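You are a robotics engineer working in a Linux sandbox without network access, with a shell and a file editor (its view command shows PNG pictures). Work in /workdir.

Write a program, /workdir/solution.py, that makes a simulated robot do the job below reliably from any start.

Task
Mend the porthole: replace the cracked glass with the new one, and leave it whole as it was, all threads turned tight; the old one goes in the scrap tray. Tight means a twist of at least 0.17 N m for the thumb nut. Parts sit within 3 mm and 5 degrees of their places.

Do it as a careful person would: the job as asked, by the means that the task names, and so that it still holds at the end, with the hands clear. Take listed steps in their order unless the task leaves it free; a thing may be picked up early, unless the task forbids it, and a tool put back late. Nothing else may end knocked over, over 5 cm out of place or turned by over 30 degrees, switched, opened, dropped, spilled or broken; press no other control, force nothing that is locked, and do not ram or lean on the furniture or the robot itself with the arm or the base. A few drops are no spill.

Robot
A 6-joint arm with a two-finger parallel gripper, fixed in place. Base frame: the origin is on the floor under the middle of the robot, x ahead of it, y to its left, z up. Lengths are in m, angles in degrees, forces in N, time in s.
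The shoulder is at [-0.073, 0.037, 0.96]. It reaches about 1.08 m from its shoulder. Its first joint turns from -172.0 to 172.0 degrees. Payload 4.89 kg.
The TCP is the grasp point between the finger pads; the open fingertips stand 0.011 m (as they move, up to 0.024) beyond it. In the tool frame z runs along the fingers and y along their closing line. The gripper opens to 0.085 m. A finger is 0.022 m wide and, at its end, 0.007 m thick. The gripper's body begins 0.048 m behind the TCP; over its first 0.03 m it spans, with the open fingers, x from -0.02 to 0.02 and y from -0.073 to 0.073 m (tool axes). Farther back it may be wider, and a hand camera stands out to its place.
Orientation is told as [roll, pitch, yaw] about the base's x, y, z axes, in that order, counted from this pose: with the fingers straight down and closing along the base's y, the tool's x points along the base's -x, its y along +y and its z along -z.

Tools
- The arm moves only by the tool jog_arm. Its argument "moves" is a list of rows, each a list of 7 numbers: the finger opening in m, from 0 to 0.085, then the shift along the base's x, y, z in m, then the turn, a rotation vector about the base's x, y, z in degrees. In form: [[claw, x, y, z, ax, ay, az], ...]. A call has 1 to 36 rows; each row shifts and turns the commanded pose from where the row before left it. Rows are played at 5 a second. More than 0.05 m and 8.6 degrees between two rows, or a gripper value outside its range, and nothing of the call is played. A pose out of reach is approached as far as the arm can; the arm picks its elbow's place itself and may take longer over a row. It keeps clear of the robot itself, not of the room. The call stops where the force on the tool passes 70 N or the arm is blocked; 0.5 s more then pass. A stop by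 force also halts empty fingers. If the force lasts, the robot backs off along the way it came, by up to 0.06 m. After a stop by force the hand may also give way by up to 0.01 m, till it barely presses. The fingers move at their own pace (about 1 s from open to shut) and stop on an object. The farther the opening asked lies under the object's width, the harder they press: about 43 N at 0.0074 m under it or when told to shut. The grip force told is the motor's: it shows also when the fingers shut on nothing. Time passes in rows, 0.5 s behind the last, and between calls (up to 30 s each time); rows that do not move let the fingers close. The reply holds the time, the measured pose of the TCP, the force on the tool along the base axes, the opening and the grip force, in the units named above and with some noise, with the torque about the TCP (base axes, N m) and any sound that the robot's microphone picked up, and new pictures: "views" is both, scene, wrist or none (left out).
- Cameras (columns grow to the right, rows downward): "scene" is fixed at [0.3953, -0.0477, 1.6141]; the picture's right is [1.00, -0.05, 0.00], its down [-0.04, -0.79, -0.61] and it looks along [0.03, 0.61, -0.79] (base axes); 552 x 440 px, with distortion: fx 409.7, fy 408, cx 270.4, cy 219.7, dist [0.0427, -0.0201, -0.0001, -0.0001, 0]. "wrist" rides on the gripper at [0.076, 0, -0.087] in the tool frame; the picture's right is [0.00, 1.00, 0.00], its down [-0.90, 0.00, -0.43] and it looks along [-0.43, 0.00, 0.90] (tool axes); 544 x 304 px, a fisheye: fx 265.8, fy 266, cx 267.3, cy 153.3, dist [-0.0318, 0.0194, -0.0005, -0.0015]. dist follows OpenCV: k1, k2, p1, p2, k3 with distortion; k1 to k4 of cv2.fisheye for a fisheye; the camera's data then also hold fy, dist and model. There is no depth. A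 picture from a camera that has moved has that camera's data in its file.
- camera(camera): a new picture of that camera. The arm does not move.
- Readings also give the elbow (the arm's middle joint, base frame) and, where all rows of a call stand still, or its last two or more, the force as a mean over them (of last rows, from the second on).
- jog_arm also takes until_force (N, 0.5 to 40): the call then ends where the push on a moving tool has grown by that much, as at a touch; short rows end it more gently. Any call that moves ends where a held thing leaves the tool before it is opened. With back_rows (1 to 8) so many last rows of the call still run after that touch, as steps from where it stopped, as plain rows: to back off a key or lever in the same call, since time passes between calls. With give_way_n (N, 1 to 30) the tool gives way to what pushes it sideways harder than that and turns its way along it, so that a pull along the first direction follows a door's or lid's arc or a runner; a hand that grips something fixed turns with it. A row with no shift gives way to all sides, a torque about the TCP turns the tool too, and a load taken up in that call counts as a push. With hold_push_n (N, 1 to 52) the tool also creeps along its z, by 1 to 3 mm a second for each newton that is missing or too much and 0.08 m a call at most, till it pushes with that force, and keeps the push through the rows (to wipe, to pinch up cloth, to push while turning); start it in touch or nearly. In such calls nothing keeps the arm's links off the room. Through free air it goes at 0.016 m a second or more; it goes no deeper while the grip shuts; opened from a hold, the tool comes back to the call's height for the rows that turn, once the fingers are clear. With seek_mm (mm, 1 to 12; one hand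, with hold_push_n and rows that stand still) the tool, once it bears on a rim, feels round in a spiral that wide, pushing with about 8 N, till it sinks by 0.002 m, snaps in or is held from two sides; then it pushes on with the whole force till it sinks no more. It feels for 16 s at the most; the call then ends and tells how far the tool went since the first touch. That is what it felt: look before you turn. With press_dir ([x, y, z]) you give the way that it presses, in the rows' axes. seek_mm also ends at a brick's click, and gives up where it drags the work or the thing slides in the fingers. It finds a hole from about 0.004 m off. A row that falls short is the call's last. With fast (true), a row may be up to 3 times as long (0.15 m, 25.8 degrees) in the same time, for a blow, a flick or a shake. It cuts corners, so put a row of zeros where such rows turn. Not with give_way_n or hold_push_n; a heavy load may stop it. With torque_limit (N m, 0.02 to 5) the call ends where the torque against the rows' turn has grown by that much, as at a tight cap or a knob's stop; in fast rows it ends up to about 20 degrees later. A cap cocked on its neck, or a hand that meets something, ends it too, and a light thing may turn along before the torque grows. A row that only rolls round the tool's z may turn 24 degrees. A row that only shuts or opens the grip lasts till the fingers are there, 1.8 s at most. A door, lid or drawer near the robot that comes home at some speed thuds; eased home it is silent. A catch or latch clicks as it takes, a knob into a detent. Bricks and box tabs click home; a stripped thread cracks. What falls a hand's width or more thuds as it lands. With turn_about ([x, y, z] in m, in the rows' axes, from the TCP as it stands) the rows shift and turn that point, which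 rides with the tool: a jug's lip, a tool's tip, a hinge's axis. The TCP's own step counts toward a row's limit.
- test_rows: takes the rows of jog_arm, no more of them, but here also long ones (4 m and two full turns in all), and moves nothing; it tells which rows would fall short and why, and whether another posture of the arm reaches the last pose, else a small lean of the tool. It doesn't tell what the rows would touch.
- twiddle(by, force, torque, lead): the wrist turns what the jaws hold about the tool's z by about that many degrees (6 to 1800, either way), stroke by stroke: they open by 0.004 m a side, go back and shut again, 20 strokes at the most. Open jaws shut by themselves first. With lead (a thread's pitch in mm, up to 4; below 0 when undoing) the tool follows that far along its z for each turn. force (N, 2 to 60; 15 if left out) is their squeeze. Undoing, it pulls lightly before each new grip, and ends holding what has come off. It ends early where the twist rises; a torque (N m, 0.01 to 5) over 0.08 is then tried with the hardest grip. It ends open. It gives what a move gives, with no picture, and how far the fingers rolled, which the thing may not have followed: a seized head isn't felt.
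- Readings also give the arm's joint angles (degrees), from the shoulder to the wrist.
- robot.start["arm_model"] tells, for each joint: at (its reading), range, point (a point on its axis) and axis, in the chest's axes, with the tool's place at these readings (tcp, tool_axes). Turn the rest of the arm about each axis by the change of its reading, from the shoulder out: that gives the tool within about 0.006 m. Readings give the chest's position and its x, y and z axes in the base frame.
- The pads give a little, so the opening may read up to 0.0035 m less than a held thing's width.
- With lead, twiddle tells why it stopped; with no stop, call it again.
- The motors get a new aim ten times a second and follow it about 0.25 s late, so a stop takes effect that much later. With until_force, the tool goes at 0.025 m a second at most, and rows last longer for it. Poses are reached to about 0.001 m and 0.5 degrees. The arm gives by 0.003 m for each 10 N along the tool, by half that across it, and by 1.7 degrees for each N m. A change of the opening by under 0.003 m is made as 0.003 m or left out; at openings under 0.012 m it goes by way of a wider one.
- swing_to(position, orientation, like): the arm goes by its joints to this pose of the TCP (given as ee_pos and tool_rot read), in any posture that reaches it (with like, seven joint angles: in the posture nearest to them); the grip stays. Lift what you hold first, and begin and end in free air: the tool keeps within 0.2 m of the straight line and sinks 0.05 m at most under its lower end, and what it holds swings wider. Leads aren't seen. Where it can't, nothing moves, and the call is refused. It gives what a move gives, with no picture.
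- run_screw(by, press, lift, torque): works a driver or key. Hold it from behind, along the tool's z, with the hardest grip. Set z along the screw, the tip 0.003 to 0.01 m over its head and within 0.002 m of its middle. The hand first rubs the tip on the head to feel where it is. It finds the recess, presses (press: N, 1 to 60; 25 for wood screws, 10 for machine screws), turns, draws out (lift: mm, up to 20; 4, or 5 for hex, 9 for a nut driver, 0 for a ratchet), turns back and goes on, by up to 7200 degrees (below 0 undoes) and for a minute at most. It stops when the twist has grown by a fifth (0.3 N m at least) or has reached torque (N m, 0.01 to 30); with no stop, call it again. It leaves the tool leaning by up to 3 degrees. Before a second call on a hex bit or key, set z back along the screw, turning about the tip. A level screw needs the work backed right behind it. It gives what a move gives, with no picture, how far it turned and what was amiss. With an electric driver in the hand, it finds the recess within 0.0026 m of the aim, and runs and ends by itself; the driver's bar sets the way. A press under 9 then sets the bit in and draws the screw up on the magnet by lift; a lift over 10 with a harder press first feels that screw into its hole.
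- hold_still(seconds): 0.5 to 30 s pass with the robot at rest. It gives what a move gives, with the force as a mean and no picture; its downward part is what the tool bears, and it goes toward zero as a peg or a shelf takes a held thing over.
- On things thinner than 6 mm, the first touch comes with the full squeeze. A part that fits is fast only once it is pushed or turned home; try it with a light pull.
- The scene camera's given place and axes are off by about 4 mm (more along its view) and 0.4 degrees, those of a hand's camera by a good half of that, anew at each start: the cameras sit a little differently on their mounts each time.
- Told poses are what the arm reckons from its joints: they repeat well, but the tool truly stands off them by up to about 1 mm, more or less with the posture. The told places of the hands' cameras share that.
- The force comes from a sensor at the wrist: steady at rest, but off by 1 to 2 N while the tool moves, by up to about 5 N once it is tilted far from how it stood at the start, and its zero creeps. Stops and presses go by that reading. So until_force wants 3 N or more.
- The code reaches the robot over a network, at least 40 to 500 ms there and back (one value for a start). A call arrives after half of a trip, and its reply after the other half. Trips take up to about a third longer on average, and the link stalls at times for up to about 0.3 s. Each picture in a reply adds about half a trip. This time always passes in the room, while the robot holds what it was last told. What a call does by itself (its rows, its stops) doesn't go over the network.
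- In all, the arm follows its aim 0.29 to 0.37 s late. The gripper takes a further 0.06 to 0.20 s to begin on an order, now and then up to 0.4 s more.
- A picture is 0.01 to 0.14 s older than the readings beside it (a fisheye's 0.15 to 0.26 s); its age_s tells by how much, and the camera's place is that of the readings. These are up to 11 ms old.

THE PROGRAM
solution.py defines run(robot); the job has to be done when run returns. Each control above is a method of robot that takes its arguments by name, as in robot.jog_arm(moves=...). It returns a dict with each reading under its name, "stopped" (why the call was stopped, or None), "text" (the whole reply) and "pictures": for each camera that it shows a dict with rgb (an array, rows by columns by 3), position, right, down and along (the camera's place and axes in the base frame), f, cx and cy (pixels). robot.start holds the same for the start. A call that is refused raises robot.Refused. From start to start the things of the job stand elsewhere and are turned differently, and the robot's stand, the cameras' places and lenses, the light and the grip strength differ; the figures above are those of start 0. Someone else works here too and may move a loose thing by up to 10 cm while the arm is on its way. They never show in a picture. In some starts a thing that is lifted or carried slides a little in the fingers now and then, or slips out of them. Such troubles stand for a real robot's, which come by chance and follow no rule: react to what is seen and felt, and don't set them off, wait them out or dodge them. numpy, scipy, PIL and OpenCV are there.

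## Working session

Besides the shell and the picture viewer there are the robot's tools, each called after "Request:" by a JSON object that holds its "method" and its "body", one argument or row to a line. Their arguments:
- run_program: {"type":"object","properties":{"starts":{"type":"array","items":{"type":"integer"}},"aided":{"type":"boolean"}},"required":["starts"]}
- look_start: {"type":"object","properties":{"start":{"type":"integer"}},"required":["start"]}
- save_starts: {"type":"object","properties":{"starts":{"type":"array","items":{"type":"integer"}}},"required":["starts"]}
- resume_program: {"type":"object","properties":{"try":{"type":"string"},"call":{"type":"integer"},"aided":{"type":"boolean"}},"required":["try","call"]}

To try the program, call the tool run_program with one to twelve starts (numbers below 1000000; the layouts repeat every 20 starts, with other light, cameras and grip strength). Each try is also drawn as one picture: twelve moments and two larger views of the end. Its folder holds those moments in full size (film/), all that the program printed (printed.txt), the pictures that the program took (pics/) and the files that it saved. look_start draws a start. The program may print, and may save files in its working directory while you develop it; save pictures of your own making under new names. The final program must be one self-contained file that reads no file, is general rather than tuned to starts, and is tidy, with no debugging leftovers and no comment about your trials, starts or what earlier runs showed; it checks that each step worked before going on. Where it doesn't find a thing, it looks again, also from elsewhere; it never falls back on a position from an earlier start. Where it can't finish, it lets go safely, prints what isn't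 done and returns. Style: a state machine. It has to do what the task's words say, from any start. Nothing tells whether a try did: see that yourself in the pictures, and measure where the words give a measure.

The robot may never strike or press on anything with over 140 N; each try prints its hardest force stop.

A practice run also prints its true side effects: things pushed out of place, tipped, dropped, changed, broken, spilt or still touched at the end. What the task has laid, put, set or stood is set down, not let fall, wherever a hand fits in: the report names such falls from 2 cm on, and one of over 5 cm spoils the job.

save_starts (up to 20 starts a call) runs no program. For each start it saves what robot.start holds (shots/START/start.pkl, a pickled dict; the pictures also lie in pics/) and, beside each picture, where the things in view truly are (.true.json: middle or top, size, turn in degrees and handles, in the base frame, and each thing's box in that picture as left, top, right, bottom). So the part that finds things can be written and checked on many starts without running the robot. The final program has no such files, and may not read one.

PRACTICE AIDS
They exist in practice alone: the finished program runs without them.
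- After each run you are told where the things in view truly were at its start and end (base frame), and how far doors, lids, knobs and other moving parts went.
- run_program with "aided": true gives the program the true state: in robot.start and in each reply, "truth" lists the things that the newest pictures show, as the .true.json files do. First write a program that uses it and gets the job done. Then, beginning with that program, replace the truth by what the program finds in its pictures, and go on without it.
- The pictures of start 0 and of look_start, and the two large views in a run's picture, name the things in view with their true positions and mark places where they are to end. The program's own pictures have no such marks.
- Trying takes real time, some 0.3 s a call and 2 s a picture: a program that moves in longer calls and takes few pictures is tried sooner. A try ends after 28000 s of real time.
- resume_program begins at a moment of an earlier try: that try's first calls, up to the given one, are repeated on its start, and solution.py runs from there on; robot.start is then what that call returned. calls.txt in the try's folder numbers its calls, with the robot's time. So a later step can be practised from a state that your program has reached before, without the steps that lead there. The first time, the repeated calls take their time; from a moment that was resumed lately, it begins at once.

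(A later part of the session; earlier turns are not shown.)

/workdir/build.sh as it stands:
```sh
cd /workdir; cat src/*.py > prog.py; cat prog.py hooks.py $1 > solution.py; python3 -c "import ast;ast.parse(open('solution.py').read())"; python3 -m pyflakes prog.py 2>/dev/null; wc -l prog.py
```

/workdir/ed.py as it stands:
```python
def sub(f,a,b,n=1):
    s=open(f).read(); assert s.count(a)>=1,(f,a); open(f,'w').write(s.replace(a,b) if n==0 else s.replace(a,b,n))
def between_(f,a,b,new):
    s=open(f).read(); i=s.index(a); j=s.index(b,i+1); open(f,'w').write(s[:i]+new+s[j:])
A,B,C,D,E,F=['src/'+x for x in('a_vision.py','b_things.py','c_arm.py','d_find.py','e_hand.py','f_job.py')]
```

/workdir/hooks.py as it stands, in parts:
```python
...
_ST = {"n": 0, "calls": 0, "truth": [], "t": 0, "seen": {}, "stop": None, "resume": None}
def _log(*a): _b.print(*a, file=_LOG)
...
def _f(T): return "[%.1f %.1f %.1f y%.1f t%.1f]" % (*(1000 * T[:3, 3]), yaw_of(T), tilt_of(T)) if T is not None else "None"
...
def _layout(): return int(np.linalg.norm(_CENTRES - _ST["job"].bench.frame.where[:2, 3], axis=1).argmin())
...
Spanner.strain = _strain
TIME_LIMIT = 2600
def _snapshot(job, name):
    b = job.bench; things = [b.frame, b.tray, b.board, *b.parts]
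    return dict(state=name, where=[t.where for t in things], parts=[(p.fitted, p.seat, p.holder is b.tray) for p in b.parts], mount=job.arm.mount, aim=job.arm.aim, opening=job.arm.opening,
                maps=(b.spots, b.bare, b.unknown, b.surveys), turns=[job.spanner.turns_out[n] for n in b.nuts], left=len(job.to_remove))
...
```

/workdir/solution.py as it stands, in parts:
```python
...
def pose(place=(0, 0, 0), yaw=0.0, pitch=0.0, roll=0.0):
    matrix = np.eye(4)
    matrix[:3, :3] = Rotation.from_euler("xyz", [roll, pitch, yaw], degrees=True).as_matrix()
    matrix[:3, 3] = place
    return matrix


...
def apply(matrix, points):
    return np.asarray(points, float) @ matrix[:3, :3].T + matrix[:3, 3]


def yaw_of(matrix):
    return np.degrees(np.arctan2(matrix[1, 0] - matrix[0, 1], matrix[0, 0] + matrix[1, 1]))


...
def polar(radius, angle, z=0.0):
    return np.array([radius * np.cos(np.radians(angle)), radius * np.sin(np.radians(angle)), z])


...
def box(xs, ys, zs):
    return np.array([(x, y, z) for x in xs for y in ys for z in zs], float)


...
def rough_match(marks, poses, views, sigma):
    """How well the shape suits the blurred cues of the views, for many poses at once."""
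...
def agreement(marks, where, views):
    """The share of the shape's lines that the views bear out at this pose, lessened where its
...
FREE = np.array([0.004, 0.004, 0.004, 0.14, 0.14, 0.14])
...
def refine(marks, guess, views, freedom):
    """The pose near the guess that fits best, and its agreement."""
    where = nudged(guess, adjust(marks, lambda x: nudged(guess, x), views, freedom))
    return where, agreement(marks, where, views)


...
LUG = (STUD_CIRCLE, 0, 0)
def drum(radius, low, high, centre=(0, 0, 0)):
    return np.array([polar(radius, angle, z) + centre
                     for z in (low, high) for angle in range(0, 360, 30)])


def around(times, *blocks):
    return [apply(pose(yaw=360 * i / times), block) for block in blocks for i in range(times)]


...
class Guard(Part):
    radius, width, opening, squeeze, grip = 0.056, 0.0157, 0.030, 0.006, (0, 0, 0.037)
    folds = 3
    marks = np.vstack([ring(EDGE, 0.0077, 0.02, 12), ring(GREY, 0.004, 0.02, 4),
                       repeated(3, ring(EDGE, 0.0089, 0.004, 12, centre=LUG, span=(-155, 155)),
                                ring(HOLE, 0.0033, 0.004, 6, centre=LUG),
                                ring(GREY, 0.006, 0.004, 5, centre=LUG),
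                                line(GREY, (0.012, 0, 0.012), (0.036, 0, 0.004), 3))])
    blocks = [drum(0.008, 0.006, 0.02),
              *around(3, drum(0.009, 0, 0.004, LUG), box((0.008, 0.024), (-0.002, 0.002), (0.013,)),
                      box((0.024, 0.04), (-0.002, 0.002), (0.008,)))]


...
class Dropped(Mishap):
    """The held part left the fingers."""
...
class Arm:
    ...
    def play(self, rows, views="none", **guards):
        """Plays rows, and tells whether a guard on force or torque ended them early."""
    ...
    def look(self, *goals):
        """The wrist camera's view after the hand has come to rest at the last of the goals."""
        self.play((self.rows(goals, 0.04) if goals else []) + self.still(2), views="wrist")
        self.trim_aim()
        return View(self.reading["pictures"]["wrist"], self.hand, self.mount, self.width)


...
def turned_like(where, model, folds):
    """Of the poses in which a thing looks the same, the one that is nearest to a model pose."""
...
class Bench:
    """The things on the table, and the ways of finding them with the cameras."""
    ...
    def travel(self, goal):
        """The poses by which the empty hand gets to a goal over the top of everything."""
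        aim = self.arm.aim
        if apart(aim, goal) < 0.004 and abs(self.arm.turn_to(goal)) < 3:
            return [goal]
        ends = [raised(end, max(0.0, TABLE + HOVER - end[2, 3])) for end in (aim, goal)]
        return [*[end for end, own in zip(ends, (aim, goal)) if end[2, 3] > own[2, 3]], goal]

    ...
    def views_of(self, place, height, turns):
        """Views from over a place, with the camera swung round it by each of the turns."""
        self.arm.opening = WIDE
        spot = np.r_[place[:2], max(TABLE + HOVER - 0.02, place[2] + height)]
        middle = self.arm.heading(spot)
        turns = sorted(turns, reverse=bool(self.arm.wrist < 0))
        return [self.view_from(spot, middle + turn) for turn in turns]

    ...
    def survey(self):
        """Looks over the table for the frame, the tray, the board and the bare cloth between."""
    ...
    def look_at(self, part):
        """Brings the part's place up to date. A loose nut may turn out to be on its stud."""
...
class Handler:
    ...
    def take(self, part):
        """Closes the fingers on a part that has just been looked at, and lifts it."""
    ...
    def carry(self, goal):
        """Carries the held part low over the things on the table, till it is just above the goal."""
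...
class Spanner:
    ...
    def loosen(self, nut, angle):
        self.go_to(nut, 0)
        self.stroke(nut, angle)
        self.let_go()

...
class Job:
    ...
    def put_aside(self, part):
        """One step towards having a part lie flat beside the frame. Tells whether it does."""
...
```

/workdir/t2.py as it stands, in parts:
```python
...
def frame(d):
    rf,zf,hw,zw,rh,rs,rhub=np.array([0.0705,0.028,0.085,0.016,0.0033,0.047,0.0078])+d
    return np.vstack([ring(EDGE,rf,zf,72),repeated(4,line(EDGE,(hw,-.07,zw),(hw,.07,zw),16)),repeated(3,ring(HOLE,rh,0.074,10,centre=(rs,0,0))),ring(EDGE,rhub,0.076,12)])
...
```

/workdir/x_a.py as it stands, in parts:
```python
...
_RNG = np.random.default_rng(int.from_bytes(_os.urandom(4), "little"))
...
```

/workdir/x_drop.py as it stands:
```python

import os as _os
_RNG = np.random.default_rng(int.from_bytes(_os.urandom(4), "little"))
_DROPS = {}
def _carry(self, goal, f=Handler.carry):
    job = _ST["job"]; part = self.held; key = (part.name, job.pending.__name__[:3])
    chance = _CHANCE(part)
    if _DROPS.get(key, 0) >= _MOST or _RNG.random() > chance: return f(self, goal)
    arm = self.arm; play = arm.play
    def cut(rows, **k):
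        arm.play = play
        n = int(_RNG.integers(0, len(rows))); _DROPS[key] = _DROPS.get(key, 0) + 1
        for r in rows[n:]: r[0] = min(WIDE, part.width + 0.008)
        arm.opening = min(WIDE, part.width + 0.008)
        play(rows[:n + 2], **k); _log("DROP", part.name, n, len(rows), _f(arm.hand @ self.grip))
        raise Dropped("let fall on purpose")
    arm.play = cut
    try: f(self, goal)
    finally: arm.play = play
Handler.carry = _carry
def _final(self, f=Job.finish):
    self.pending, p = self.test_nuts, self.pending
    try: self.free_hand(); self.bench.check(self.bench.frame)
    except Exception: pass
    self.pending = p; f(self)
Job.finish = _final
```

```bash
cd /workdir; python3 - <<'E'
from ed import *
sub(B,'''box((0.008, 0.024), (-0.002, 0.002), (0.013,)),
                      box((0.024, 0.04), (-0.002, 0.002), (0.008,)))]''','''box((0.008, 0.024), (-0.002, 0.002), (0.008, 0.013)),
                      box((0.024, 0.04), (-0.002, 0.002), (0.003, 0.008)))]''')
sub(B,'''              *around(3, drum(0.009, 0, 0.004, LUG), box(''','''              *around(3, drum(0.009, 0, 0.004, LUG),
                      box(''')
open('x_nutloop.py','w').write('''
def _truth_locate(self, part, f=Bench.locate):
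    if not isinstance(part, Nut) or not _ST.get("loop"): return f(self, part)
    def find():
        c = [t for t in _ST["truth"] if t["name"] == "thumb nut" and all(np.linalg.norm(apply(n.where, (0, 0, .007)) - t["centre"]) > 0.008 for n in self.nuts if n is not part)]
        return c[0] if c else None
    last = part.where[:3, 3]; first = _ST["n"]
    views = self.views_of(last, 0.1, (-50, 50)); t = find()
    if t is None: self.survey(); t = find()
    if t is None: _log("LOST"); raise RuntimeError("lost")
    c = np.array(t["centre"])
    if np.linalg.norm((c - last)[:2]) > 0.03: views = self.views_of(c, 0.1, (-50, 50))
    near = np.abs(apply(np.linalg.inv(self.frame.where), c)[:2]).max() < 0.105; k = _ST["n"]
    if near: views = views + [self.arm.look(*self.travel(self.frame.where @ hand)) for _, hand in self.album]
    seeds = np.array([pose(c, b, t["tilt"]) @ pose((0, 0, -0.007)) for b in range(0, 360, 5)])
    def prior(P): return np.exp(-((P[:, :3, 3] + 0.007 * P[:, :3, 2] - c) ** 2).sum(1) / 0.002 ** 2 - ((np.degrees(np.arccos(P[:, 2, 2].clip(-1, 1))) - t["tilt"]) / 6) ** 2)
    where = seeds[rough_match(part.marks, seeds, views, 1).argmax()]
    if 3 < t["tilt"] < 177: where = refine(part.marks, where, views, FREE / 4)[0]
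    _log("SAMPLE", part.name, c, t["tilt"], near, _f(where), "%.2f" % agreement(part.marks, where, views))
    b = self; _pk.dump(dict(snap=_snapshot(_ST["job"], "x"), nut=b.nuts.index(part), truth=t, where=where, first=first, k=k, near=near, album=_ST["album"]), open("sample%03d.pk" % first, "wb"))
    part.where = turned_like(where, part.where, 0)
Bench.locate = _truth_locate
def _remember(self, views, f=Bench.remember): _ST["album"] = _ST["n"] - 4; f(self, views)
Bench.remember = _remember
def _loop(self):
    bench, handler, arm = self.bench, self.handler, self.arm
    _ST["loop"] = True
    nuts = bench.nuts[:3 - len(self.to_remove)]; nut = _ST.setdefault("nut", nuts[0])
    if not self.put_aside(nut): return self.remove_guard
    nut = _ST["nut"] = nuts[int(_RNG.integers(len(nuts)))]
    bench.look_at(nut); handler.take(nut)
    here = arm.aim[:3, 3]; seat = (bench.frame.where @ nut.seat)[:3, 3]
    for _ in range(50):
        p = seat + (here - seat) * _RNG.random() + polar(0.015 * _RNG.random(), 360 * _RNG.random())
        if np.abs(apply(np.linalg.inv(bench.frame.where), p)[:2]).max() < 0.08: break
    handler.carry(pose(p, yaw_of(arm.aim)))
    way = polar(0.006, 360 * _RNG.random()); arm.opening = 0.033
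    arm.play([[0.033, way[0], way[1], 0, 0, 0, 0]] * 2); _log("DROP", nut.name, _f(arm.hand @ handler.grip))
    raise Dropped("let fall on purpose")
def _rg(self, f=Job.remove_guard):
    return _loop(self) if _layout() in _LOOPS else f(self)
_rg.__name__ = "remove_guard"; Job.remove_guard = _rg
def _rn(self, f=Job.remove_nuts):
    return self.remove_guard if 3 - len(self.to_remove) >= _LOOPS.get(_layout(), 9) else f(self)
_rn.__name__ = "remove_nuts"; Job.remove_nuts = _rn
''')
open('x_a.py','w').write(open('x_drop.py').read()+open('x_nutloop.py').read()+'''
_MOST = 3
_LOOPS = {14: 1, 15: 2, 16: 3, 17: 3}
def _CHANCE(part): return 0.0 if _layout() not in (6, 7, 8, 9) or isinstance(part, Nut) else 0.7
def _tn(self, f=Job.tighten_nuts):
    if _layout() in (4, 5) and not _ST.get("led"):
        _ST["led"] = True
        self.spanner.loosen(self.bench.nuts[1], 60 if _layout() == 4 else 150)
    return f(self)
_tn.__name__ = "tighten_nuts"; Job.tighten_nuts = _tn
''')
sub('hooks.py','TIME_LIMIT = 2600','TIME_LIMIT = 2100')
E
bash build.sh x_a.py; python3 -m pyflakes solution.py
```

```text
1727 prog.py
python3.13: No module named pyflakes
```

Request:
{"method": "run_program", "body": {
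  "starts": [240,241,244,245,246,247,248,249,254,255,256,257],
  "aided": true
}}

```text
start 240: the program ran to its end; ended at 2109 s after 1171 calls; force stops 0; side effects: none; picture: runs/018_start240/film.png
truly, at the start (base frame, m): porthole frame middle [0.502, 0.466, 0.774], turned -97.0 degrees; glass middle [0.572, 0.324, 0.758], turned -171.0 degrees; porthole gasket middle [0.502, 0.466, 0.783], turned -97.0 degrees; porthole bezel middle [0.514, 0.464, 0.792], turned -97.0 degrees; porthole guard middle [0.514, 0.464, 0.806], turned -97.0 degrees; thumb nut middle [0.549, 0.46, 0.807], turned -97.0 degrees; thumb nut middle [0.484, 0.509, 0.807], turned -97.0 degrees; thumb nut middle [0.474, 0.428, 0.807], turned -97.0 degrees; cracked glass middle [0.502, 0.466, 0.776], turned -97.0 degrees; scrap top [0.535, 0.66, 0.744], turned -78.0 degrees; white plug middle [0.546, 0.085, 0.746], turned -90.0 degrees; porthole parts board middle [0.618, 0.229, 0.745], turned -93.0 degrees; white plug middle [0.546, 0.055, 0.746], turned -90.0 degrees; red plug middle [0.548, 0.025, 0.746], turned -90.0 degrees; red plug middle [0.548, -0.005, 0.746], turned -90.0 degrees; white lead middle [0.648, 0.07, 0.743]
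truly, at the end (base frame, m): porthole frame middle [0.502, 0.466, 0.774], turned -97.0 degrees; glass middle [0.502, 0.466, 0.776], turned -179.0 degrees; porthole gasket middle [0.503, 0.466, 0.783], turned -97.0 degrees; porthole bezel middle [0.514, 0.464, 0.792], turned -97.0 degrees; porthole guard middle [0.514, 0.465, 0.806], turned -96.0 degrees; thumb nut middle [0.549, 0.46, 0.807], turned 60.0 degrees; thumb nut middle [0.484, 0.509, 0.807], turned 155.0 degrees; thumb nut middle [0.473, 0.429, 0.807], turned 141.0 degrees; cracked glass middle [0.536, 0.661, 0.752], turned -79.0 degrees; scrap top [0.535, 0.66, 0.744], turned -78.0 degrees; scrap tray middle [0.535, 0.66, 0.756], turned -78.0 degrees; porthole parts board middle [0.618, 0.229, 0.745], turned -93.0 degrees; leaflet middle [0.91, 0.479, 0.873], turned -89.0 degrees; duster middle [0.648, 0.819, 0.76], its own corners [[0.53, 0.824, 0.741], [0.651, 0.878, 0.741], [0.76, 0.739, 0.765], [0.728, 0.833, 0.758]], 21% lying open; white plug middle [0.546, 0.085, 0.746], turned -90.0 degrees
cpu 45 10 notes; 2106 Not done: test nuts

start 241: the program ran to its end; ended at 2210 s after 1151 calls; force stops 0; side effects: none; picture: runs/018_start241/film.png
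truly, at the start (base frame, m): porthole frame middle [0.531, 0.366, 0.774], turned -84.0 degrees; glass middle [0.69, 0.198, 0.758], turned -148.0 degrees; porthole gasket middle [0.531, 0.366, 0.783], turned -84.0 degrees; porthole bezel middle [0.543, 0.367, 0.792], turned -84.0 degrees; porthole guard middle [0.543, 0.367, 0.806], turned -84.0 degrees; thumb nut middle [0.578, 0.371, 0.807], turned -84.0 degrees; thumb nut middle [0.504, 0.405, 0.807], turned -84.0 degrees; thumb nut middle [0.512, 0.324, 0.807], turned -84.0 degrees; cracked glass middle [0.531, 0.366, 0.776], turned -84.0 degrees; scrap top [0.621, 0.577, 0.744], turned -106.0 degrees
truly, at the end (base frame, m): porthole frame middle [0.531, 0.367, 0.774], turned -85.0 degrees; glass middle [0.531, 0.367, 0.776], turned -143.0 degrees; porthole gasket middle [0.531, 0.367, 0.783], turned -85.0 degrees; porthole bezel middle [0.543, 0.368, 0.792], turned -84.0 degrees; porthole guard middle [0.542, 0.368, 0.806], turned -83.0 degrees; thumb nut middle [0.577, 0.371, 0.807], turned 93.0 degrees; thumb nut middle [0.503, 0.405, 0.807], turned 125.0 degrees; thumb nut middle [0.511, 0.324, 0.807], turned 109.0 degrees; cracked glass middle [0.62, 0.577, 0.752], turned 0.0 degrees; scrap top [0.621, 0.577, 0.744], turned -106.0 degrees; scrap tray middle [0.621, 0.577, 0.756], turned -106.0 degrees; porthole parts board middle [0.691, 0.132, 0.745], turned -92.0 degrees; leaflet middle [0.948, 0.351, 0.873], turned -89.0 degrees; duster middle [0.698, 0.719, 0.76], its own corners [[0.58, 0.724, 0.741], [0.701, 0.778, 0.741], [0.81, 0.639, 0.765], [0.778, 0.733, 0.758]], 21% lying open; white plug middle [0.596, -0.015, 0.746], turned -90.0 degrees
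cpu 44 7 notes; 2206 Not done: test nuts

start 244: the program ran to its end; ended at 1817 s after 889 calls; force stops 0; side effects: none; picture: runs/018_start244/film.png
truly, at the start (base frame, m): porthole frame middle [0.678, 0.577, 0.774], turned -91.0 degrees; glass middle [0.551, 0.432, 0.754], turned 103.0 degrees; porthole gasket middle [0.678, 0.577, 0.783], turned -91.0 degrees; porthole bezel middle [0.689, 0.577, 0.792], turned -91.0 degrees; porthole guard middle [0.689, 0.577, 0.806], turned -91.0 degrees; thumb nut middle [0.725, 0.577, 0.807], turned -91.0 degrees; thumb nut middle [0.655, 0.618, 0.807], turned -91.0 degrees; thumb nut middle [0.654, 0.537, 0.807], turned -91.0 degrees; cracked glass middle [0.678, 0.577, 0.776], turned -91.0 degrees; scrap top [0.599, 0.773, 0.744], turned -89.0 degrees
truly, at the end (base frame, m): porthole frame middle [0.677, 0.577, 0.774], turned -91.0 degrees; glass middle [0.677, 0.577, 0.776], turned 104.0 degrees; porthole gasket middle [0.677, 0.577, 0.783], turned -90.0 degrees; porthole bezel middle [0.689, 0.577, 0.792], turned -90.0 degrees; porthole guard middle [0.689, 0.577, 0.806], turned -90.0 degrees; thumb nut middle [0.724, 0.576, 0.807], turned 88.0 degrees; thumb nut middle [0.654, 0.618, 0.807], turned 130.0 degrees; thumb nut middle [0.653, 0.537, 0.807], turned 107.0 degrees; cracked glass middle [0.599, 0.77, 0.752], turned -90.0 degrees; scrap top [0.599, 0.773, 0.744], turned -89.0 degrees; leaflet middle [0.939, 0.545, 0.873], turned -88.0 degrees; scrap tray middle [0.599, 0.773, 0.756], turned -89.0 degrees; porthole parts board middle [0.675, 0.33, 0.745], turned -90.0 degrees; duster middle [0.698, 0.919, 0.76], its own corners [[0.58, 0.924, 0.741], [0.701, 0.978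, 0.741], [0.81, 0.839, 0.765], [0.778, 0.933, 0.758]], 21% lying open; white plug middle [0.596, 0.185, 0.746], turned -90.0 degrees
cpu 46 5 notes; 1813 Done: the porthole has its new glass and is tight; the old g

start 245: the program ran to its end; ended at 2114 s after 703 calls; force stops 0; side effects: none; picture: runs/018_start245/film.png
truly, at the start (base frame, m): porthole frame middle [0.473, 0.475, 0.774], turned -91.0 degrees; glass middle [0.743, 0.348, 0.754], turned 73.0 degrees; porthole gasket middle [0.473, 0.475, 0.783], turned -91.0 degrees; porthole bezel middle [0.484, 0.475, 0.792], turned -91.0 degrees; porthole guard middle [0.484, 0.475, 0.806], turned -91.0 degrees; thumb nut middle [0.52, 0.475, 0.807], turned -91.0 degrees; thumb nut middle [0.449, 0.516, 0.807], turned -91.0 degrees; thumb nut middle [0.449, 0.434, 0.807], turned -91.0 degrees; cracked glass middle [0.472, 0.475, 0.776], turned -91.0 degrees; scrap top [0.624, 0.663, 0.744], turned -87.0 degrees
truly, at the end (base frame, m): porthole frame middle [0.472, 0.475, 0.774], turned -91.0 degrees; glass middle [0.786, 0.411, 0.748], turned 63.0 degrees; porthole gasket middle [0.369, 0.636, 0.744], turned -91.0 degrees; porthole bezel middle [0.381, 0.636, 0.752], turned -91.0 degrees; porthole guard middle [0.333, 0.355, 0.75], turned -91.0 degrees; thumb nut middle [0.6, 0.475, 0.747], turned -50.0 degrees; thumb nut middle [0.449, 0.595, 0.747], turned -47.0 degrees; thumb nut middle [0.449, 0.356, 0.747], turned -45.0 degrees; cracked glass middle [0.623, 0.663, 0.752], turned -87.0 degrees; scrap top [0.624, 0.663, 0.744], turned -87.0 degrees; scrap tray middle [0.624, 0.663, 0.756], turned -87.0 degrees; porthole parts board middle [0.649, 0.235, 0.745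], turned -97.0 degrees; duster middle [0.648, 0.819, 0.76], its own corners [[0.53, 0.824, 0.741], [0.651, 0.878, 0.741], [0.76, 0.739, 0.765], [0.728, 0.833, 0.758]], 21% lying open; white plug middle [0.546, 0.085, 0.746], turned -90.0 degrees
cpu 152 51 notes; 2110 Not done: fit new glass, fit gasket, fit bezel, fit guard, f

start 246: the program ran to its end; ended at 2125 s after 683 calls; force stops 0; side effects: none; picture: runs/018_start246/film.png
truly, at the start (base frame, m): porthole frame middle [0.567, 0.465, 0.774], turned -85.0 degrees; glass middle [0.671, 0.29, 0.758], turned 87.0 degrees; porthole gasket middle [0.567, 0.465, 0.783], turned -85.0 degrees; porthole bezel middle [0.579, 0.466, 0.792], turned -85.0 degrees; porthole guard middle [0.579, 0.466, 0.806], turned -85.0 degrees; thumb nut middle [0.614, 0.469, 0.807], turned -85.0 degrees; thumb nut middle [0.54, 0.503, 0.807], turned -85.0 degrees; thumb nut middle [0.547, 0.422, 0.807], turned -85.0 degrees; cracked glass middle [0.567, 0.465, 0.776], turned -85.0 degrees; scrap top [0.625, 0.659, 0.744], turned -93.0 degrees; white plug middle [0.546, 0.085, 0.746], turned -90.0 degrees; porthole parts board middle [0.631, 0.224, 0.745], turned -90.0 degrees; white plug middle [0.546, 0.055, 0.746], turned -90.0 degrees; red plug middle [0.548, 0.025, 0.746], turned -90.0 degrees; white lead middle [0.648, 0.07, 0.743]; red plug middle [0.548, -0.005, 0.746], turned -90.0 degrees
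truly, at the end (base frame, m): porthole frame middle [0.566, 0.465, 0.774], turned -84.0 degrees; glass middle [0.566, 0.465, 0.776], turned 22.0 degrees; porthole gasket middle [0.567, 0.465, 0.783], turned -84.0 degrees; porthole bezel middle [0.579, 0.467, 0.792], turned -84.0 degrees; porthole guard middle [0.579, 0.467, 0.806], turned -84.0 degrees; thumb nut middle [0.613, 0.47, 0.808], turned -111.0 degrees; thumb nut middle [0.539, 0.503, 0.808], turned -100.0 degrees; thumb nut middle [0.455, 0.385, 0.747], turned -48.0 degrees; cracked glass middle [0.612, 0.634, 0.752], turned -94.0 degrees; scrap top [0.625, 0.659, 0.744], turned -93.0 degrees; scrap tray middle [0.625, 0.659, 0.756], turned -93.0 degrees; porthole parts board middle [0.631, 0.224, 0.745], turned -90.0 degrees; leaflet middle [0.891, 0.399, 0.873], turned -91.0 degrees; duster middle [0.648, 0.819, 0.76], its own corners [[0.53, 0.824, 0.741], [0.651, 0.878, 0.741], [0.76, 0.739, 0.765], [0.728, 0.833, 0.758]], 21% lying open; white plug middle [0.546, 0.085, 0.746], turned -90.0 degrees; white lead middle [0.648, 0.07, 0.743]
cpu 203 16 notes; 2121 Not done: fit nuts, tighten nuts, test nuts

start 247: the program ran to its end; ended at 2236 s after 658 calls; force stops 0; side effects: none; picture: runs/018_start247/film.png
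truly, at the start (base frame, m): porthole frame middle [0.481, 0.461, 0.774], turned -89.0 degrees; glass middle [0.613, 0.342, 0.758], turned 90.0 degrees; porthole gasket middle [0.481, 0.461, 0.783], turned -89.0 degrees; porthole bezel middle [0.493, 0.461, 0.792], turned -89.0 degrees; porthole guard middle [0.493, 0.461, 0.806], turned -89.0 degrees; thumb nut middle [0.528, 0.462, 0.807], turned -89.0 degrees; thumb nut middle [0.457, 0.501, 0.807], turned -89.0 degrees; thumb nut middle [0.458, 0.42, 0.807], turned -89.0 degrees; cracked glass middle [0.481, 0.461, 0.776], turned -89.0 degrees; scrap top [0.551, 0.642, 0.744], turned -89.0 degrees; porthole parts board middle [0.625, 0.23, 0.745], turned -90.0 degrees; white plug middle [0.546, 0.085, 0.746], turned -90.0 degrees; white plug middle [0.546, 0.055, 0.746], turned -90.0 degrees; red plug middle [0.548, 0.025, 0.746], turned -90.0 degrees; white lead middle [0.648, 0.07, 0.743]; red plug middle [0.548, -0.005, 0.746], turned -90.0 degrees
truly, at the end (base frame, m): porthole frame middle [0.481, 0.461, 0.774], turned -89.0 degrees; glass middle [0.613, 0.342, 0.758], turned 90.0 degrees; porthole gasket middle [0.372, 0.614, 0.744], turned -89.0 degrees; porthole bezel middle [0.384, 0.615, 0.752], turned -89.0 degrees; porthole guard middle [0.341, 0.351, 0.75], turned -81.0 degrees; thumb nut middle [0.608, 0.461, 0.747], turned -44.0 degrees; thumb nut middle [0.457, 0.58, 0.747], turned -43.0 degrees; thumb nut middle [0.457, 0.341, 0.747], turned -45.0 degrees; cracked glass middle [0.497, 0.568, 0.766], turned -177.0 degrees; scrap top [0.551, 0.643, 0.744], turned -89.0 degrees; scrap tray middle [0.551, 0.643, 0.756], turned -89.0 degrees; porthole parts board middle [0.625, 0.23,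 0.745], turned -90.0 degrees; leaflet middle [0.892, 0.538, 0.873], turned -87.0 degrees; white plug middle [0.546, 0.085, 0.746], turned -90.0 degrees; duster middle [0.648, 0.819, 0.76], its own corners [[0.53, 0.824, 0.741], [0.651, 0.878, 0.741], [0.76, 0.739, 0.765], [0.728, 0.833, 0.758]], 21% lying open
cpu 281 20 notes; 2232 Not done: scrap old glass, fit new glass, fit gasket, fit be

start 248: the program did not end by itself; ended at 788 s after 242 calls; force stops 0; side effects: none; picture: runs/018_start248/film.png
truly, at the start (base frame, m): porthole frame middle [0.722, 0.415, 0.774], turned -79.0 degrees; glass middle [0.65, 0.243, 0.758], turned -75.0 degrees; porthole gasket middle [0.722, 0.415, 0.783], turned -79.0 degrees; porthole bezel middle [0.733, 0.417, 0.792], turned -79.0 degrees; porthole guard middle [0.733, 0.417, 0.806], turned -79.0 degrees; thumb nut middle [0.768, 0.424, 0.807], turned -79.0 degrees; thumb nut middle [0.691, 0.451, 0.807], turned -79.0 degrees; thumb nut middle [0.706, 0.371, 0.807], turned -79.0 degrees; cracked glass middle [0.721, 0.415, 0.776], turned -79.0 degrees; scrap top [0.665, 0.61, 0.744], turned -82.0 degrees; porthole parts board middle [0.675, 0.18, 0.745], turned -90.0 degrees; white plug middle [0.596, 0.035, 0.746], turned -90.0 degrees; white plug middle [0.596, 0.005, 0.746], turned -90.0 degrees; red plug middle [0.598, -0.025, 0.746], turned -90.0 degrees; white lead middle [0.698, 0.02, 0.743]; red plug middle [0.598, -0.055, 0.746], turned -90.0 degrees
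truly, at the end (base frame, m): porthole frame middle [0.721, 0.415, 0.774], turned -79.0 degrees; glass middle [0.722, 0.416, 0.776], turned 39.0 degrees; porthole gasket middle [0.68, 0.442, 0.779], turned -87.0 degrees; porthole bezel middle [0.557, 0.521, 0.744], turned -86.0 degrees; porthole guard middle [0.533, 0.401, 0.75], turned -80.0 degrees; thumb nut middle [0.825, 0.303, 0.747], turned -34.0 degrees; thumb nut middle [0.593, 0.447, 0.747], turned -50.0 degrees; thumb nut middle [0.609, 0.368, 0.747], turned -34.0 degrees; cracked glass middle [0.665, 0.61, 0.752], turned -83.0 degrees; scrap top [0.665, 0.61, 0.744], turned -82.0 degrees; porthole parts board middle [0.675, 0.18, 0.745], turned -90.0 degrees; white lead middle [0.698, 0.02, 0.743]; white plug middle [0.596, 0.035, 0.746], turned -90.0 degrees; white plug middle [0.596, 0.005, 0.746], turned -90.0 degrees; red lead middle [0.698, -0.04, 0.743]; red plug middle [0.598, -0.025, 0.746], turned -90.0 degrees

start 249: the program ran to its end; ended at 2122 s after 612 calls; force stops 0; side effects: none; picture: runs/018_start249/film.png
truly, at the start (base frame, m): porthole frame middle [0.623, 0.471, 0.774], turned -100.0 degrees; glass middle [0.626, 0.318, 0.758], turned 102.0 degrees; porthole gasket middle [0.623, 0.471, 0.783], turned -100.0 degrees; porthole bezel middle [0.634, 0.468, 0.792], turned -100.0 degrees; porthole guard middle [0.634, 0.468, 0.806], turned -100.0 degrees; thumb nut middle [0.669, 0.462, 0.807], turned -100.0 degrees; thumb nut middle [0.607, 0.515, 0.807], turned -100.0 degrees; thumb nut middle [0.592, 0.435, 0.807], turned -100.0 degrees; cracked glass middle [0.623, 0.471, 0.776], turned -100.0 degrees; scrap top [0.591, 0.675, 0.744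], turned -83.0 degrees; white plug middle [0.596, 0.085, 0.746], turned -90.0 degrees; white plug middle [0.596, 0.055, 0.746], turned -90.0 degrees; porthole parts board middle [0.665, 0.236, 0.745], turned -90.0 degrees; red plug middle [0.598, 0.025, 0.746], turned -90.0 degrees; red plug middle [0.598, -0.005, 0.746], turned -90.0 degrees; white lead middle [0.698, 0.07, 0.743]
truly, at the end (base frame, m): 
cpu 262 21 notes; 2117 Not done: fit gasket, fit bezel, fit guard, fit nuts, tighte

start 254: the program ran to its end; ended at 2157 s after 741 calls; force stops 0; side effects: none; picture: runs/018_start254/film.png
truly, at the start (base frame, m): porthole frame middle [0.626, 0.568, 0.774], turned -89.0 degrees; glass middle [0.678, 0.424, 0.758], turned -135.0 degrees; porthole gasket middle [0.626, 0.568, 0.783], turned -89.0 degrees; porthole bezel middle [0.637, 0.568, 0.792], turned -89.0 degrees; porthole guard middle [0.637, 0.568, 0.806], turned -89.0 degrees; thumb nut middle [0.673, 0.568, 0.807], turned -89.0 degrees; thumb nut middle [0.601, 0.608, 0.807], turned -89.0 degrees; thumb nut middle [0.603, 0.526, 0.807], turned -89.0 degrees; cracked glass middle [0.625, 0.568, 0.776], turned -89.0 degrees; scrap top [0.591, 0.764, 0.744], turned -63.0 degrees; white plug middle [0.546, 0.185, 0.746], turned -90.0 degrees; white plug middle [0.546, 0.155, 0.746], turned -90.0 degrees; red plug middle [0.548, 0.125, 0.746], turned -90.0 degrees; red plug middle [0.548, 0.095, 0.746], turned -90.0 degrees; orange plug middle [0.548, 0.065, 0.746], turned -90.0 degrees; white lead middle [0.648, 0.17, 0.743]
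truly, at the end (base frame, m): porthole frame middle [0.626, 0.568, 0.774], turned -89.0 degrees; glass middle [0.678, 0.424, 0.758], turned -135.0 degrees; porthole gasket middle [0.626, 0.568, 0.783], turned -89.0 degrees; porthole bezel middle [0.638, 0.568, 0.792], turned -89.0 degrees; porthole guard middle [0.638, 0.568, 0.806], turned -89.0 degrees; thumb nut middle [0.505, 0.543, 0.747], turned -64.0 degrees; thumb nut middle [0.601, 0.608, 0.807], turned -89.0 degrees; thumb nut middle [0.603, 0.527, 0.807], turned -89.0 degrees; cracked glass middle [0.626, 0.567, 0.776], turned -89.0 degrees; scrap top [0.591, 0.764, 0.744], turned -63.0 degrees; scrap tray middle [0.591, 0.764, 0.756], turned -63.0 degrees; porthole parts board middle [0.625, 0.33, 0.745], turned -90.0 degrees; leaflet middle [0.892, 0.414, 0.873], turned -99.0 degrees; duster middle [0.648, 0.919, 0.76], its own corners [[0.53, 0.924, 0.741], [0.651, 0.978, 0.741], [0.76, 0.839, 0.765], [0.728, 0.933, 0.758]], 21% lying open; white plug middle [0.546, 0.185, 0.746], turned -90.0 degrees; white lead middle [0.648, 0.17, 0.743]
cpu 52 45 notes; 2152 Not done: remove guard, remove bezel, remove gasket, scrap o

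start 255: the program ran to its end; ended at 2112 s after 749 calls; force stops 0; side effects: none; picture: runs/018_start255/film.png
truly, at the start (base frame, m): porthole frame middle [0.637, 0.472, 0.774], turned -95.0 degrees; glass middle [0.673, 0.3, 0.758], turned -155.0 degrees; porthole gasket middle [0.637, 0.472, 0.783], turned -95.0 degrees; porthole bezel middle [0.649, 0.471, 0.792], turned -95.0 degrees; porthole guard middle [0.649, 0.471, 0.806], turned -95.0 degrees; thumb nut middle [0.684, 0.468, 0.807], turned -95.0 degrees; thumb nut middle [0.617, 0.515, 0.807], turned -95.0 degrees; thumb nut middle [0.61, 0.434, 0.807], turned -95.0 degrees; cracked glass middle [0.637, 0.472, 0.776], turned -95.0 degrees; scrap top [0.592, 0.66, 0.744], turned -109.0 degrees; white plug middle [0.546, 0.085, 0.746], turned -90.0 degrees; white plug middle [0.546, 0.055, 0.746], turned -90.0 degrees; red plug middle [0.548, 0.025, 0.746], turned -90.0 degrees; porthole parts board middle [0.654, 0.241, 0.745], turned -89.0 degrees; white lead middle [0.648, 0.07, 0.743]; red plug middle [0.548, -0.005, 0.746], turned -90.0 degrees
truly, at the end (base frame, m): 
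cpu 47 62 notes; 2107 Not done: remove guard, remove bezel, remove gasket, scrap o

start 256: the program ran to its end; ended at 2118 s after 798 calls; force stops 0; side effects: none; picture: runs/018_start256/film.png
truly, at the start (base frame, m): porthole frame middle [0.592, 0.374, 0.774], turned -81.0 degrees; glass middle [0.596, 0.219, 0.758], turned 134.0 degrees; porthole gasket middle [0.592, 0.374, 0.783], turned -81.0 degrees; porthole bezel middle [0.604, 0.375, 0.792], turned -81.0 degrees; porthole guard middle [0.604, 0.375, 0.806], turned -81.0 degrees; thumb nut middle [0.638, 0.381, 0.807], turned -81.0 degrees; thumb nut middle [0.562, 0.41, 0.807], turned -81.0 degrees; thumb nut middle [0.575, 0.33, 0.807], turned -81.0 degrees; cracked glass middle [0.592, 0.374, 0.776], turned -81.0 degrees; scrap top [0.621, 0.565, 0.744], turned -96.0 degrees; porthole parts board middle [0.664, 0.126, 0.745], turned -92.0 degrees; white plug middle [0.596, -0.015, 0.746], turned -90.0 degrees; white plug middle [0.596, -0.045, 0.746], turned -90.0 degrees; red plug middle [0.598, -0.075, 0.746], turned -90.0 degrees; white lead middle [0.698, -0.03, 0.743]; red plug middle [0.598, -0.105, 0.746], turned -90.0 degrees
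truly, at the end (base frame, m): porthole frame middle [0.592, 0.374, 0.774], turned -81.0 degrees; glass middle [0.596, 0.219, 0.758], turned 134.0 degrees; porthole gasket middle [0.592, 0.374, 0.783], turned -82.0 degrees; porthole bezel middle [0.604, 0.376, 0.792], turned -82.0 degrees; porthole guard middle [0.604, 0.376, 0.806], turned -81.0 degrees; thumb nut middle [0.693, 0.36, 0.747], turned -5.0 degrees; thumb nut middle [0.396, 0.535, 0.747], turned -34.0 degrees; thumb nut middle [0.537, 0.319, 0.772], turned -84.0 degrees; cracked glass middle [0.592, 0.374, 0.776], turned -82.0 degrees; scrap top [0.621, 0.565, 0.744], turned -96.0 degrees; scrap tray middle [0.621, 0.565, 0.756], turned -96.0 degrees; porthole parts board middle [0.664, 0.126, 0.745], turned -92.0 degrees; leaflet middle [0.931, 0.317, 0.873], turned -81.0 degrees; duster middle [0.698, 0.719, 0.76], its own corners [[0.58, 0.724, 0.741], [0.701, 0.778, 0.741], [0.81, 0.639, 0.765], [0.778, 0.733, 0.758]], 21% lying open; white plug middle [0.596, -0.015, 0.746], turned -90.0 degrees
cpu 64 55 notes; 2114 Not done: remove guard, remove bezel, remove gasket, scrap o

start 257: the program ran to its end; ended at 2115 s after 860 calls; force stops 0; side effects: none; picture: runs/018_start257/film.png
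truly, at the start (base frame, m): porthole frame middle [0.616, 0.567, 0.774], turned -101.0 degrees; glass middle [0.676, 0.403, 0.758], turned -72.0 degrees; porthole gasket middle [0.616, 0.567, 0.783], turned -101.0 degrees; porthole bezel middle [0.627, 0.565, 0.792], turned -101.0 degrees; porthole guard middle [0.627, 0.565, 0.806], turned -101.0 degrees; thumb nut middle [0.662, 0.558, 0.807], turned -101.0 degrees; thumb nut middle [0.601, 0.612, 0.807], turned -101.0 degrees; thumb nut middle [0.585, 0.532, 0.807], turned -101.0 degrees; cracked glass middle [0.616, 0.567, 0.776], turned -101.0 degrees; scrap top [0.597, 0.762, 0.744], turned -75.0 degrees; porthole parts board middle [0.663, 0.328, 0.745], turned -88.0 degrees; scrap tray middle [0.597, 0.762, 0.756], turned -75.0 degrees
truly, at the end (base frame, m): porthole frame middle [0.616, 0.567, 0.774], turned -101.0 degrees; glass middle [0.676, 0.403, 0.758], turned -72.0 degrees; porthole gasket middle [0.616, 0.567, 0.783], turned -102.0 degrees; porthole bezel middle [0.628, 0.565, 0.792], turned -102.0 degrees; porthole guard middle [0.628, 0.565, 0.806], turned -102.0 degrees; thumb nut middle [0.479, 0.385, 0.752], turned 28.0 degrees; thumb nut middle [0.599, 0.689, 0.747], turned 111.0 degrees; thumb nut middle [0.549, 0.465, 0.747], turned 103.0 degrees; cracked glass middle [0.616, 0.567, 0.776], turned -102.0 degrees; scrap top [0.596, 0.768, 0.744], turned -77.0 degrees; scrap tray middle [0.596, 0.768, 0.756], turned -77.0 degrees; porthole parts board middle [0.663, 0.328, 0.745], turned -88.0 degrees; leaflet middle [0.936, 0.525, 0.873], turned -83.0 degrees; duster middle [0.698, 0.919, 0.76], its own corners [[0.58, 0.924, 0.741], [0.701, 0.978, 0.741], [0.81, 0.839, 0.765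], [0.778, 0.933, 0.758]], 21% lying open; white plug middle [0.596, 0.185, 0.746], turned -90.0 degrees
cpu 69 61 notes; 2112 Not done: remove guard, remove bezel, remove gasket, scrap o
```

```bash
cd /workdir; for s in 240 241; do echo == $s; grep -h "STRAIN\|NUTS\|##" runs/018_start$s/log.txt | sed 's/STRAIN //; s/ nut / /; s/idle.*most//; s/first/1/; s/second/2/; s/third/3/; s/'"'"'//g' | cut -c1-130 | head -62 | paste -sd'|' | sed 's/NUTS/\nNUTS/g'; done
```

```text
== 240
## t=332 remove guard: the held part slipped out of the fingers|## t=526 fit bezel: the held part slipped out of the fingers|1 -35  0.04: 2 4 5 3 4 3 4|2 -35  0.02: 4 2 2 3 4 3 2|3 -35  0.04: 5 2 3 3 4 4 3|
NUTS [-125 z808, -141 z808, -128 z808] [783, 806] [94, 95, 95]|1 -35  0.02: 4 4 4 3 4 4 2|2 -35  0.02: 4 3 4 4 3 4 3|3 -35  0.03: 3 4 5 4 3 4 3|
NUTS [-160 z808, -175 z808, -163 z808] [783, 806] [59, 61, 60]|1 -35  0.03: 4 4 2 5 3 3 2|2 -35  0.02: 4 3 3 4 4 4 4|3 -35  0.15: 4 7 17 4 4 5 3|
NUTS [165 z808, 150 z807, 162 z807] [783, 806] [24, 26, 25]|1 -35  0.04: 4 4 2 5 3 5 6|2 -35  0.12: 7 8 6 8 9 11 13|3 -35  0.33: 4 7 7 12 19 35|
NUTS [130 z807, 115 z807, 141 z807] [783, 806] [0, 0, 0]|1 -35  0.32: 8 21 34|2 -35  0.38: 22 40|3 -35  0.31: 30 33|1 20  0.04: -2 -2 0 0|1 -60  0.34: 4 6 4 14 6 21 36|2 20  0.13: -10 -10 -1 -1|2 -60  0.44: 8 13 15 20 32 47|3 20  0.07: 1 -6 -2 -2|3 -60  0.32: 8 8 9 33|
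NUTS [127 z807, 110 z807, 142 z807] [783, 806] [0, 0, 1]|## t=1226 test nuts: 0 of the nuts are tight|1 -35  0.02: 2 4 4 3 3 4 4|2 -35  0.04: 2 5 4 1 5 4 5|3 -35  0.08: 4 4 5 4 6 10 5|
NUTS [162 z808, 146 z807, 178 z807] [783, 806] [35, 35, 36]|1 -35  0.06: 5 4 4 5 4 5 7|2 -35  0.29: 3 6 9 7 8 12 30|3 -35  0.12: 4 4 6 5 8 6 13|
NUTS [129 z807, 112 z807, 143 z807] [783, 806] [0, 1, 1]|1 -35  0.29: 5 14 30 2 8 11 10|2 -35  0.39: 28 40|3 -35  0.34: 29 35|1 20  0.26: -3 -2 -24|1 -60  0.43: 8 9 11 13 16 20 23 27 45|2 20  0.10: -2 -8 -6 -6|2 -60  0.34: 14 19 21 27 36|3 20  0.06: -2 -4 0 -1|3 -60  0.36: 8 8 9 27 38|
NUTS [82 z807, 111 z807, 139 z807] [783, 806] [0, 0, 0]|## t=1431 test nuts: 1 of the nuts are tight|1 -35  0.28: 3 5 6 5 29 4 7|2 -35  0.40: 25 42|3 -35  0.31: 33|1 20  0.30: -2 -16 -29|1 -60  0.43: 7 9 9 14 15 19 19 27 44|2 20  0.14: -6 -10 -12 -4|2 -60  0.35: 15 18 22 20 37|3 20  0.06: -4 -3 -3 -2|3 -60  0.37: 8 8 8 23 39|
NUTS [82 z807, 111 z807, 139 z807] [783, 806] [6, 0, 0]|## t=1536 test nuts: 1 of the nuts are tight|1 -35  0.29: 4 4 4 8 30 2 7|2 -35  0.40: 25 41|3 -35  0.41: 42
== 241
## t=422 scrap old glass: the held part slipped out of the fingers|1 -35  0.04: 3 5 4 3 3 3 3|2 -35  0.03: 4 3 3 4 2 3 3|3 -35  0.04: 3 3 4 5 4 4 4|
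NUTS [-130 z808, -148 z808, -156 z808] [783, 806] [95, 95, 95]|1 -35  0.06: 4 3 4 4 6 6 4|2 -35  0.04: 4 5 4 4 4 4 2|3 -35  0.04: 4 4 5 3 3 3 4|
NUTS [-165 z808, 178 z808, 169 z808] [783, 806] [60, 60, 60]|1 -35  0.05: 6 3 4 5 5 4 4|2 -35  0.04: 4 4 5 5 5 5 5|3 -35  0.04: 4 4 6 4 -2 5 5|
NUTS [160 z808, 143 z807, 134 z807] [783, 806] [25, 25, 25]|1 -35  0.09: 4 4 7 11 8 5 6|2 -35  0.25: 0 6 8 27 26 10 11|3 -35  0.29: 8 10 13 27 31 26 18|
NUTS [125 z807, 108 z807, 110 z807] [783, 806] [0, 0, 0]|1 -35  0.20: 5 5 6 9 9 11 23|2 -35  0.31: 25 27 34|3 -35  0.34: 23 14 16 36|
NUTS [94 z807, 94 z807, 109 z807] [783, 806] [0, 0, 0]|1 -35  0.35: 18 37|2 -35  0.30: 6 21 33|3 -35  0.33: 25 13 15 35|1 20  0.07: -5 -3 -5 -3|1 -60  0.34: 8 9 11 12 20 36|2 20  0.21: -9 -19|2 -60  0.35: 19 4 24 31 37|3 20  0.08: 0 -6 -5 -5|3 -60  0.42: 12 13 12 27 24 15 14 32 44|
NUTS [94 z807, 92 z807, 108 z807] [783, 806] [0, 0, 0]|## t=1296 test nuts: 1 of the nuts are tight|1 -35  0.32: 18 34|2 -35  0.30: 17 20 26 29 32 21 11|3 -35  0.40: 22 16 10 32 42|1 20  0.09: -7 -5 -5 -4|1 -60  0.31: 6 8 11 15 16 33|2 20  0.21: -12 -18|2 -60  0.31: 11 17 28 30 34|3 20  0.09: -6 -7 -6 -6|3 -60  0.31: 10 12 13 30 24 16 11 33|
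NUTS [94 z807, 92 z807, 108 z807] [783, 806] [0, 21, 0]|## t=1414 test nuts: 1 of the nuts are tight|1 -35  0.32: 19 33|2 -35  0.29: 6 8 10 18 31 20 13|3 -35  0.43: 21 15 10 32 45|1 20  0.08: -5 -2 -3 -1|1 -60  0.34: 7 8 9 11 24 37|2 20  0.05: 0 -2 -3 -1|2 -60  0.35: 6 8 11 16 9 21 37|3 20  0.06: 4 0 -1 -3|3 -60  0.40: 6 10 7 31 25 15 10 30 43|
NUTS [94 z807, 124 z807, 107 z807] [783, 806] [0, 42, 0]|## t=1562 test nuts: 0 of the nuts are tight|1 -35  0.03: 4 5 4 5 6 6 6|2 -35  0.05: 7 8 4 4 5 4 5|3 -35  0.11: 6 4 5 6 8 7 13|
NUTS [130 z807, 159 z807, 151 z807] [783, 806] [35, 76, 35]|1 -35  0.12: 6 8 6 8 7 7 15|2 -35  0.11: 4 5 6 6 4 9 14|3 -35  0.06: 8 7 6 5 8 6 9|
NUTS [95 z807, 127 z807, 120 z807] [783, 806] [0, 42, 0]
```

```bash
cd /workdir; for s in 244; do echo == $s; grep -h "STRAIN\|NUTS\|##" runs/018_start$s/log.txt | sed 's/STRAIN //; s/ nut / /; s/idle.*most//; s/first/1/; s/second/2/; s/third/3/; s/'"'"'//g' | cut -c1-130 | paste -sd'|' | sed 's/NUTS/\nNUTS/g' | tail -9; done; echo; grep -A9 "LOWER first nut" runs/018_start240/log.txt | tail -10 | cut -c1-170; grep -B3 -A2 "PROF catches" runs/017_start181/log.txt | head -6 | cut -c1-170; grep -l twiddle runs/*/calls.txt
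```

```text
== 244
NUTS [132 z807, -159 z808, 147 z807] [783, 806] [0, 49, 1]|1 -35  0.10: 11 3 6 6 8 9 10|2 -35  0.08: 4 4 5 4 7 7 9|3 -35  0.32: 20 22 14 23 33|
NUTS [100 z807, 166 z807, 145 z807] [783, 806] [0, 14, 0]|1 -35  0.40: 13 13 13 30 43|2 -35  0.43: 13 30 45|3 -35  0.30: 4 15 20 25 24 33|1 20  0.19: -5 -14 -16 -13|1 -60  0.41: 21 24 44|2 20  0.04: -2 -2 0 -1|2 -60  0.39: 4 9 7 11 8 26 41|3 20  0.21: 8 -18|3 -60  0.32: 35|
NUTS [87 z807, 163 z807, 116 z807] [783, 806] [6, 0, 6]|## t=1334 test nuts: 2 of the nuts are tight|1 -35  0.10: 4 4 5 12 8 6 7|2 -35  0.22: 6 20 23 8 11 13 16|3 -35  0.36: 4 7 9 8 10 37|
NUTS [113 z807, 138 z807, 148 z807] [783, 806] [41, 0, 47]|1 -35  0.33: 6 11 15 17 21 35|2 -35  0.34: 13 21 30 30 35|3 -35  0.38: 20 19 4 21 40|1 20  0.20: 3 -18|1 -60  0.41: 43|2 20  0.31: 2 -29|2 -60  0.35: 37|3 20  0.06: -3 -2 -2 -1|3 -60  0.32: 9 10 11 20 26 21 9 22 35|
NUTS [87 z807, 121 z807, 146 z807] [783, 806] [17, 6, 0]|## t=1500 test nuts: 2 of the nuts are tight|1 -35  0.21: 5 9 14 23 5 8 9|2 -35  0.20: 4 6 7 20 23 15 7|3 -35  0.25: 26 15 11 15 28 14 15|
NUTS [114 z807, 163 z807, 133 z807] [783, 806] [52, 41, 0]|1 -35  0.33: 7 12 11 17 30 35|2 -35  0.34: 3 21 36|3 -35  0.33: 7 23 27 30 34|1 20  0.17: -6 -9 -15 -12|1 -60  0.44: 20 25 46|2 20  0.04: 0 -1 0 -2|2 -60  0.32: 6 4 7 10 6 21 34|3 20  0.21: -9 -19|3 -60  0.34: 36|
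NUTS [88 z807, 162 z807, 116 z807] [783, 806] [29, 12, 6]|## t=1669 test nuts: 2 of the nuts are tight|1 -35  0.21: 4 7 5 24 4 4 8|2 -35  0.32: 8 26 36|3 -35  0.35: 10 12 15 25 25 31 38|
NUTS [113 z807, 162 z807, 106 z807] [783, 806] [64, 0, 41]|1 -35  0.32: 13 19 18 24 34|2 -35  0.29: 3 19 31 12 15 20 23|3 -35  0.34: 25 36|1 20  0.19: -11 -1 -16 -14|1 -60  0.42: 17 29 45|2 20  0.19: -11 -13 -13 -17|2 -60  0.32: 27 15 13 18 28 30 34|3 20  0.19: -17|3 -60  0.42: 25 44|
NUTS [88 z807, 130 z807, 107 z807] [783, 806] [46, 0, 27]|## t=1813 Done: the porthole has its new glass and is tight; the old glass is in the tray.

LOWER first nut -0.1
  c219 t=668.2 n=14 torque_limit=0.2 [0.5489, 0.4604, 0.8357] [0.1, 0.0, -133.9] F [0.9, -0.8, 0.2] Tz 0.04 w 0.0244 37.7 q7 165.7 
  c220 t=669.5 n=3 until_force=5 [0.5489, 0.4604, 0.8357] [0.1, -0.1, -133.9] F [0.3, -0.3, -0.3] Tz -0.01 w 0.0244 37.8 q7 165.7 stopped in row 3: the force on the tool 
  c221 t=673.6 n=15  [0.5489, 0.4604, 0.8358] [0.2, -0.1, -162.2] F [0.8, 0.5, 0.2] Tz 0.01 w 0.0332 0.1 q7 -166.0 
  c222 t=678.2 n=16 torque_limit=0.3 [0.5489, 0.4603, 0.835] [0.0, 0.1, -134.3] F [0.7, -0.1, -0.1] Tz 0.03 w 0.0244 38.2 q7 166.1 
  c223 t=682.5 n=15  [0.5487, 0.4607, 0.8352] [-0.1, 0.1, -162.0] F [0.5, 0.4, -0.1] Tz 0.0 w 0.0332 0.0 q7 -166.2 
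  c224 t=686.9 n=16 torque_limit=0.3 [0.5488, 0.4603, 0.8345] [0.1, 0.2, -134.3] F [0.5, 0.1, 0.0] Tz 0.03 w 0.0248 37.9 q7 166.1 
  c225 t=690.8 n=15  [0.5485, 0.4605, 0.8346] [0.2, -0.1, -161.8] F [0.9, 0.2, 0.4] Tz 0.01 w 0.0336 0.1 q7 -166.4 
  c226 t=695.2 n=16 torque_limit=0.3 [0.5487, 0.4603, 0.8339] [0.2, 0.2, -134.2] F [0.3, -1.1, 0.3] Tz 0.02 w 0.0248 38.0 q7 166.0 
  c227 t=699.4 n=15  [0.5486, 0.4607, 0.8334] [0.1, 0.4, -161.7] F [0.9, 0.3, -0.2] Tz 0.01 w 0.0336 0.1 q7 -166.4 
  c28 t=94.0 n=11 until_force=4 [0.578, 0.3709, 0.837] [-0.1, 0.2, 156.1] F [0.8, -0.6, -2.5] Tz -0.03 w 0.0249 35.4 q7 -132.6 stopped in row 9: the force on the tool cha
  c29 t=97.3 n=13 torque_limit=0.2 [0.5779, 0.3709, 0.8365] [-0.1, 0.2, -142.6] F [0.3, -1.1, -2.9] Tz 0.01 w 0.0249 35.5 q7 166.0 
  c30 t=98.6 n=3 until_force=5 [0.5779, 0.3709, 0.8365] [-0.1, 0.2, -142.6] F [-0.7, -1.7, -0.8] Tz -0.03 w 0.0249 35.0 q7 165.9 stopped in row 3: the force on the tool c
PROF catches True
  c31 t=102.8 n=15  [0.5777, 0.3711, 0.8367] [0.3, 0.1, -170.6] F [0.3, -0.5, -0.5] Tz 0.01 w 0.0328 0.1 q7 -165.8 
  c32 t=107.9 n=16 torque_limit=0.3 [0.5778, 0.3709, 0.836] [0.2, 0.1, -142.8] F [1.2, 0.2, 2.7] Tz 0.01 w 0.0249 43.2 q7 166.3 
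runs/003_start0/calls.txt
runs/007_start2/calls.txt
```

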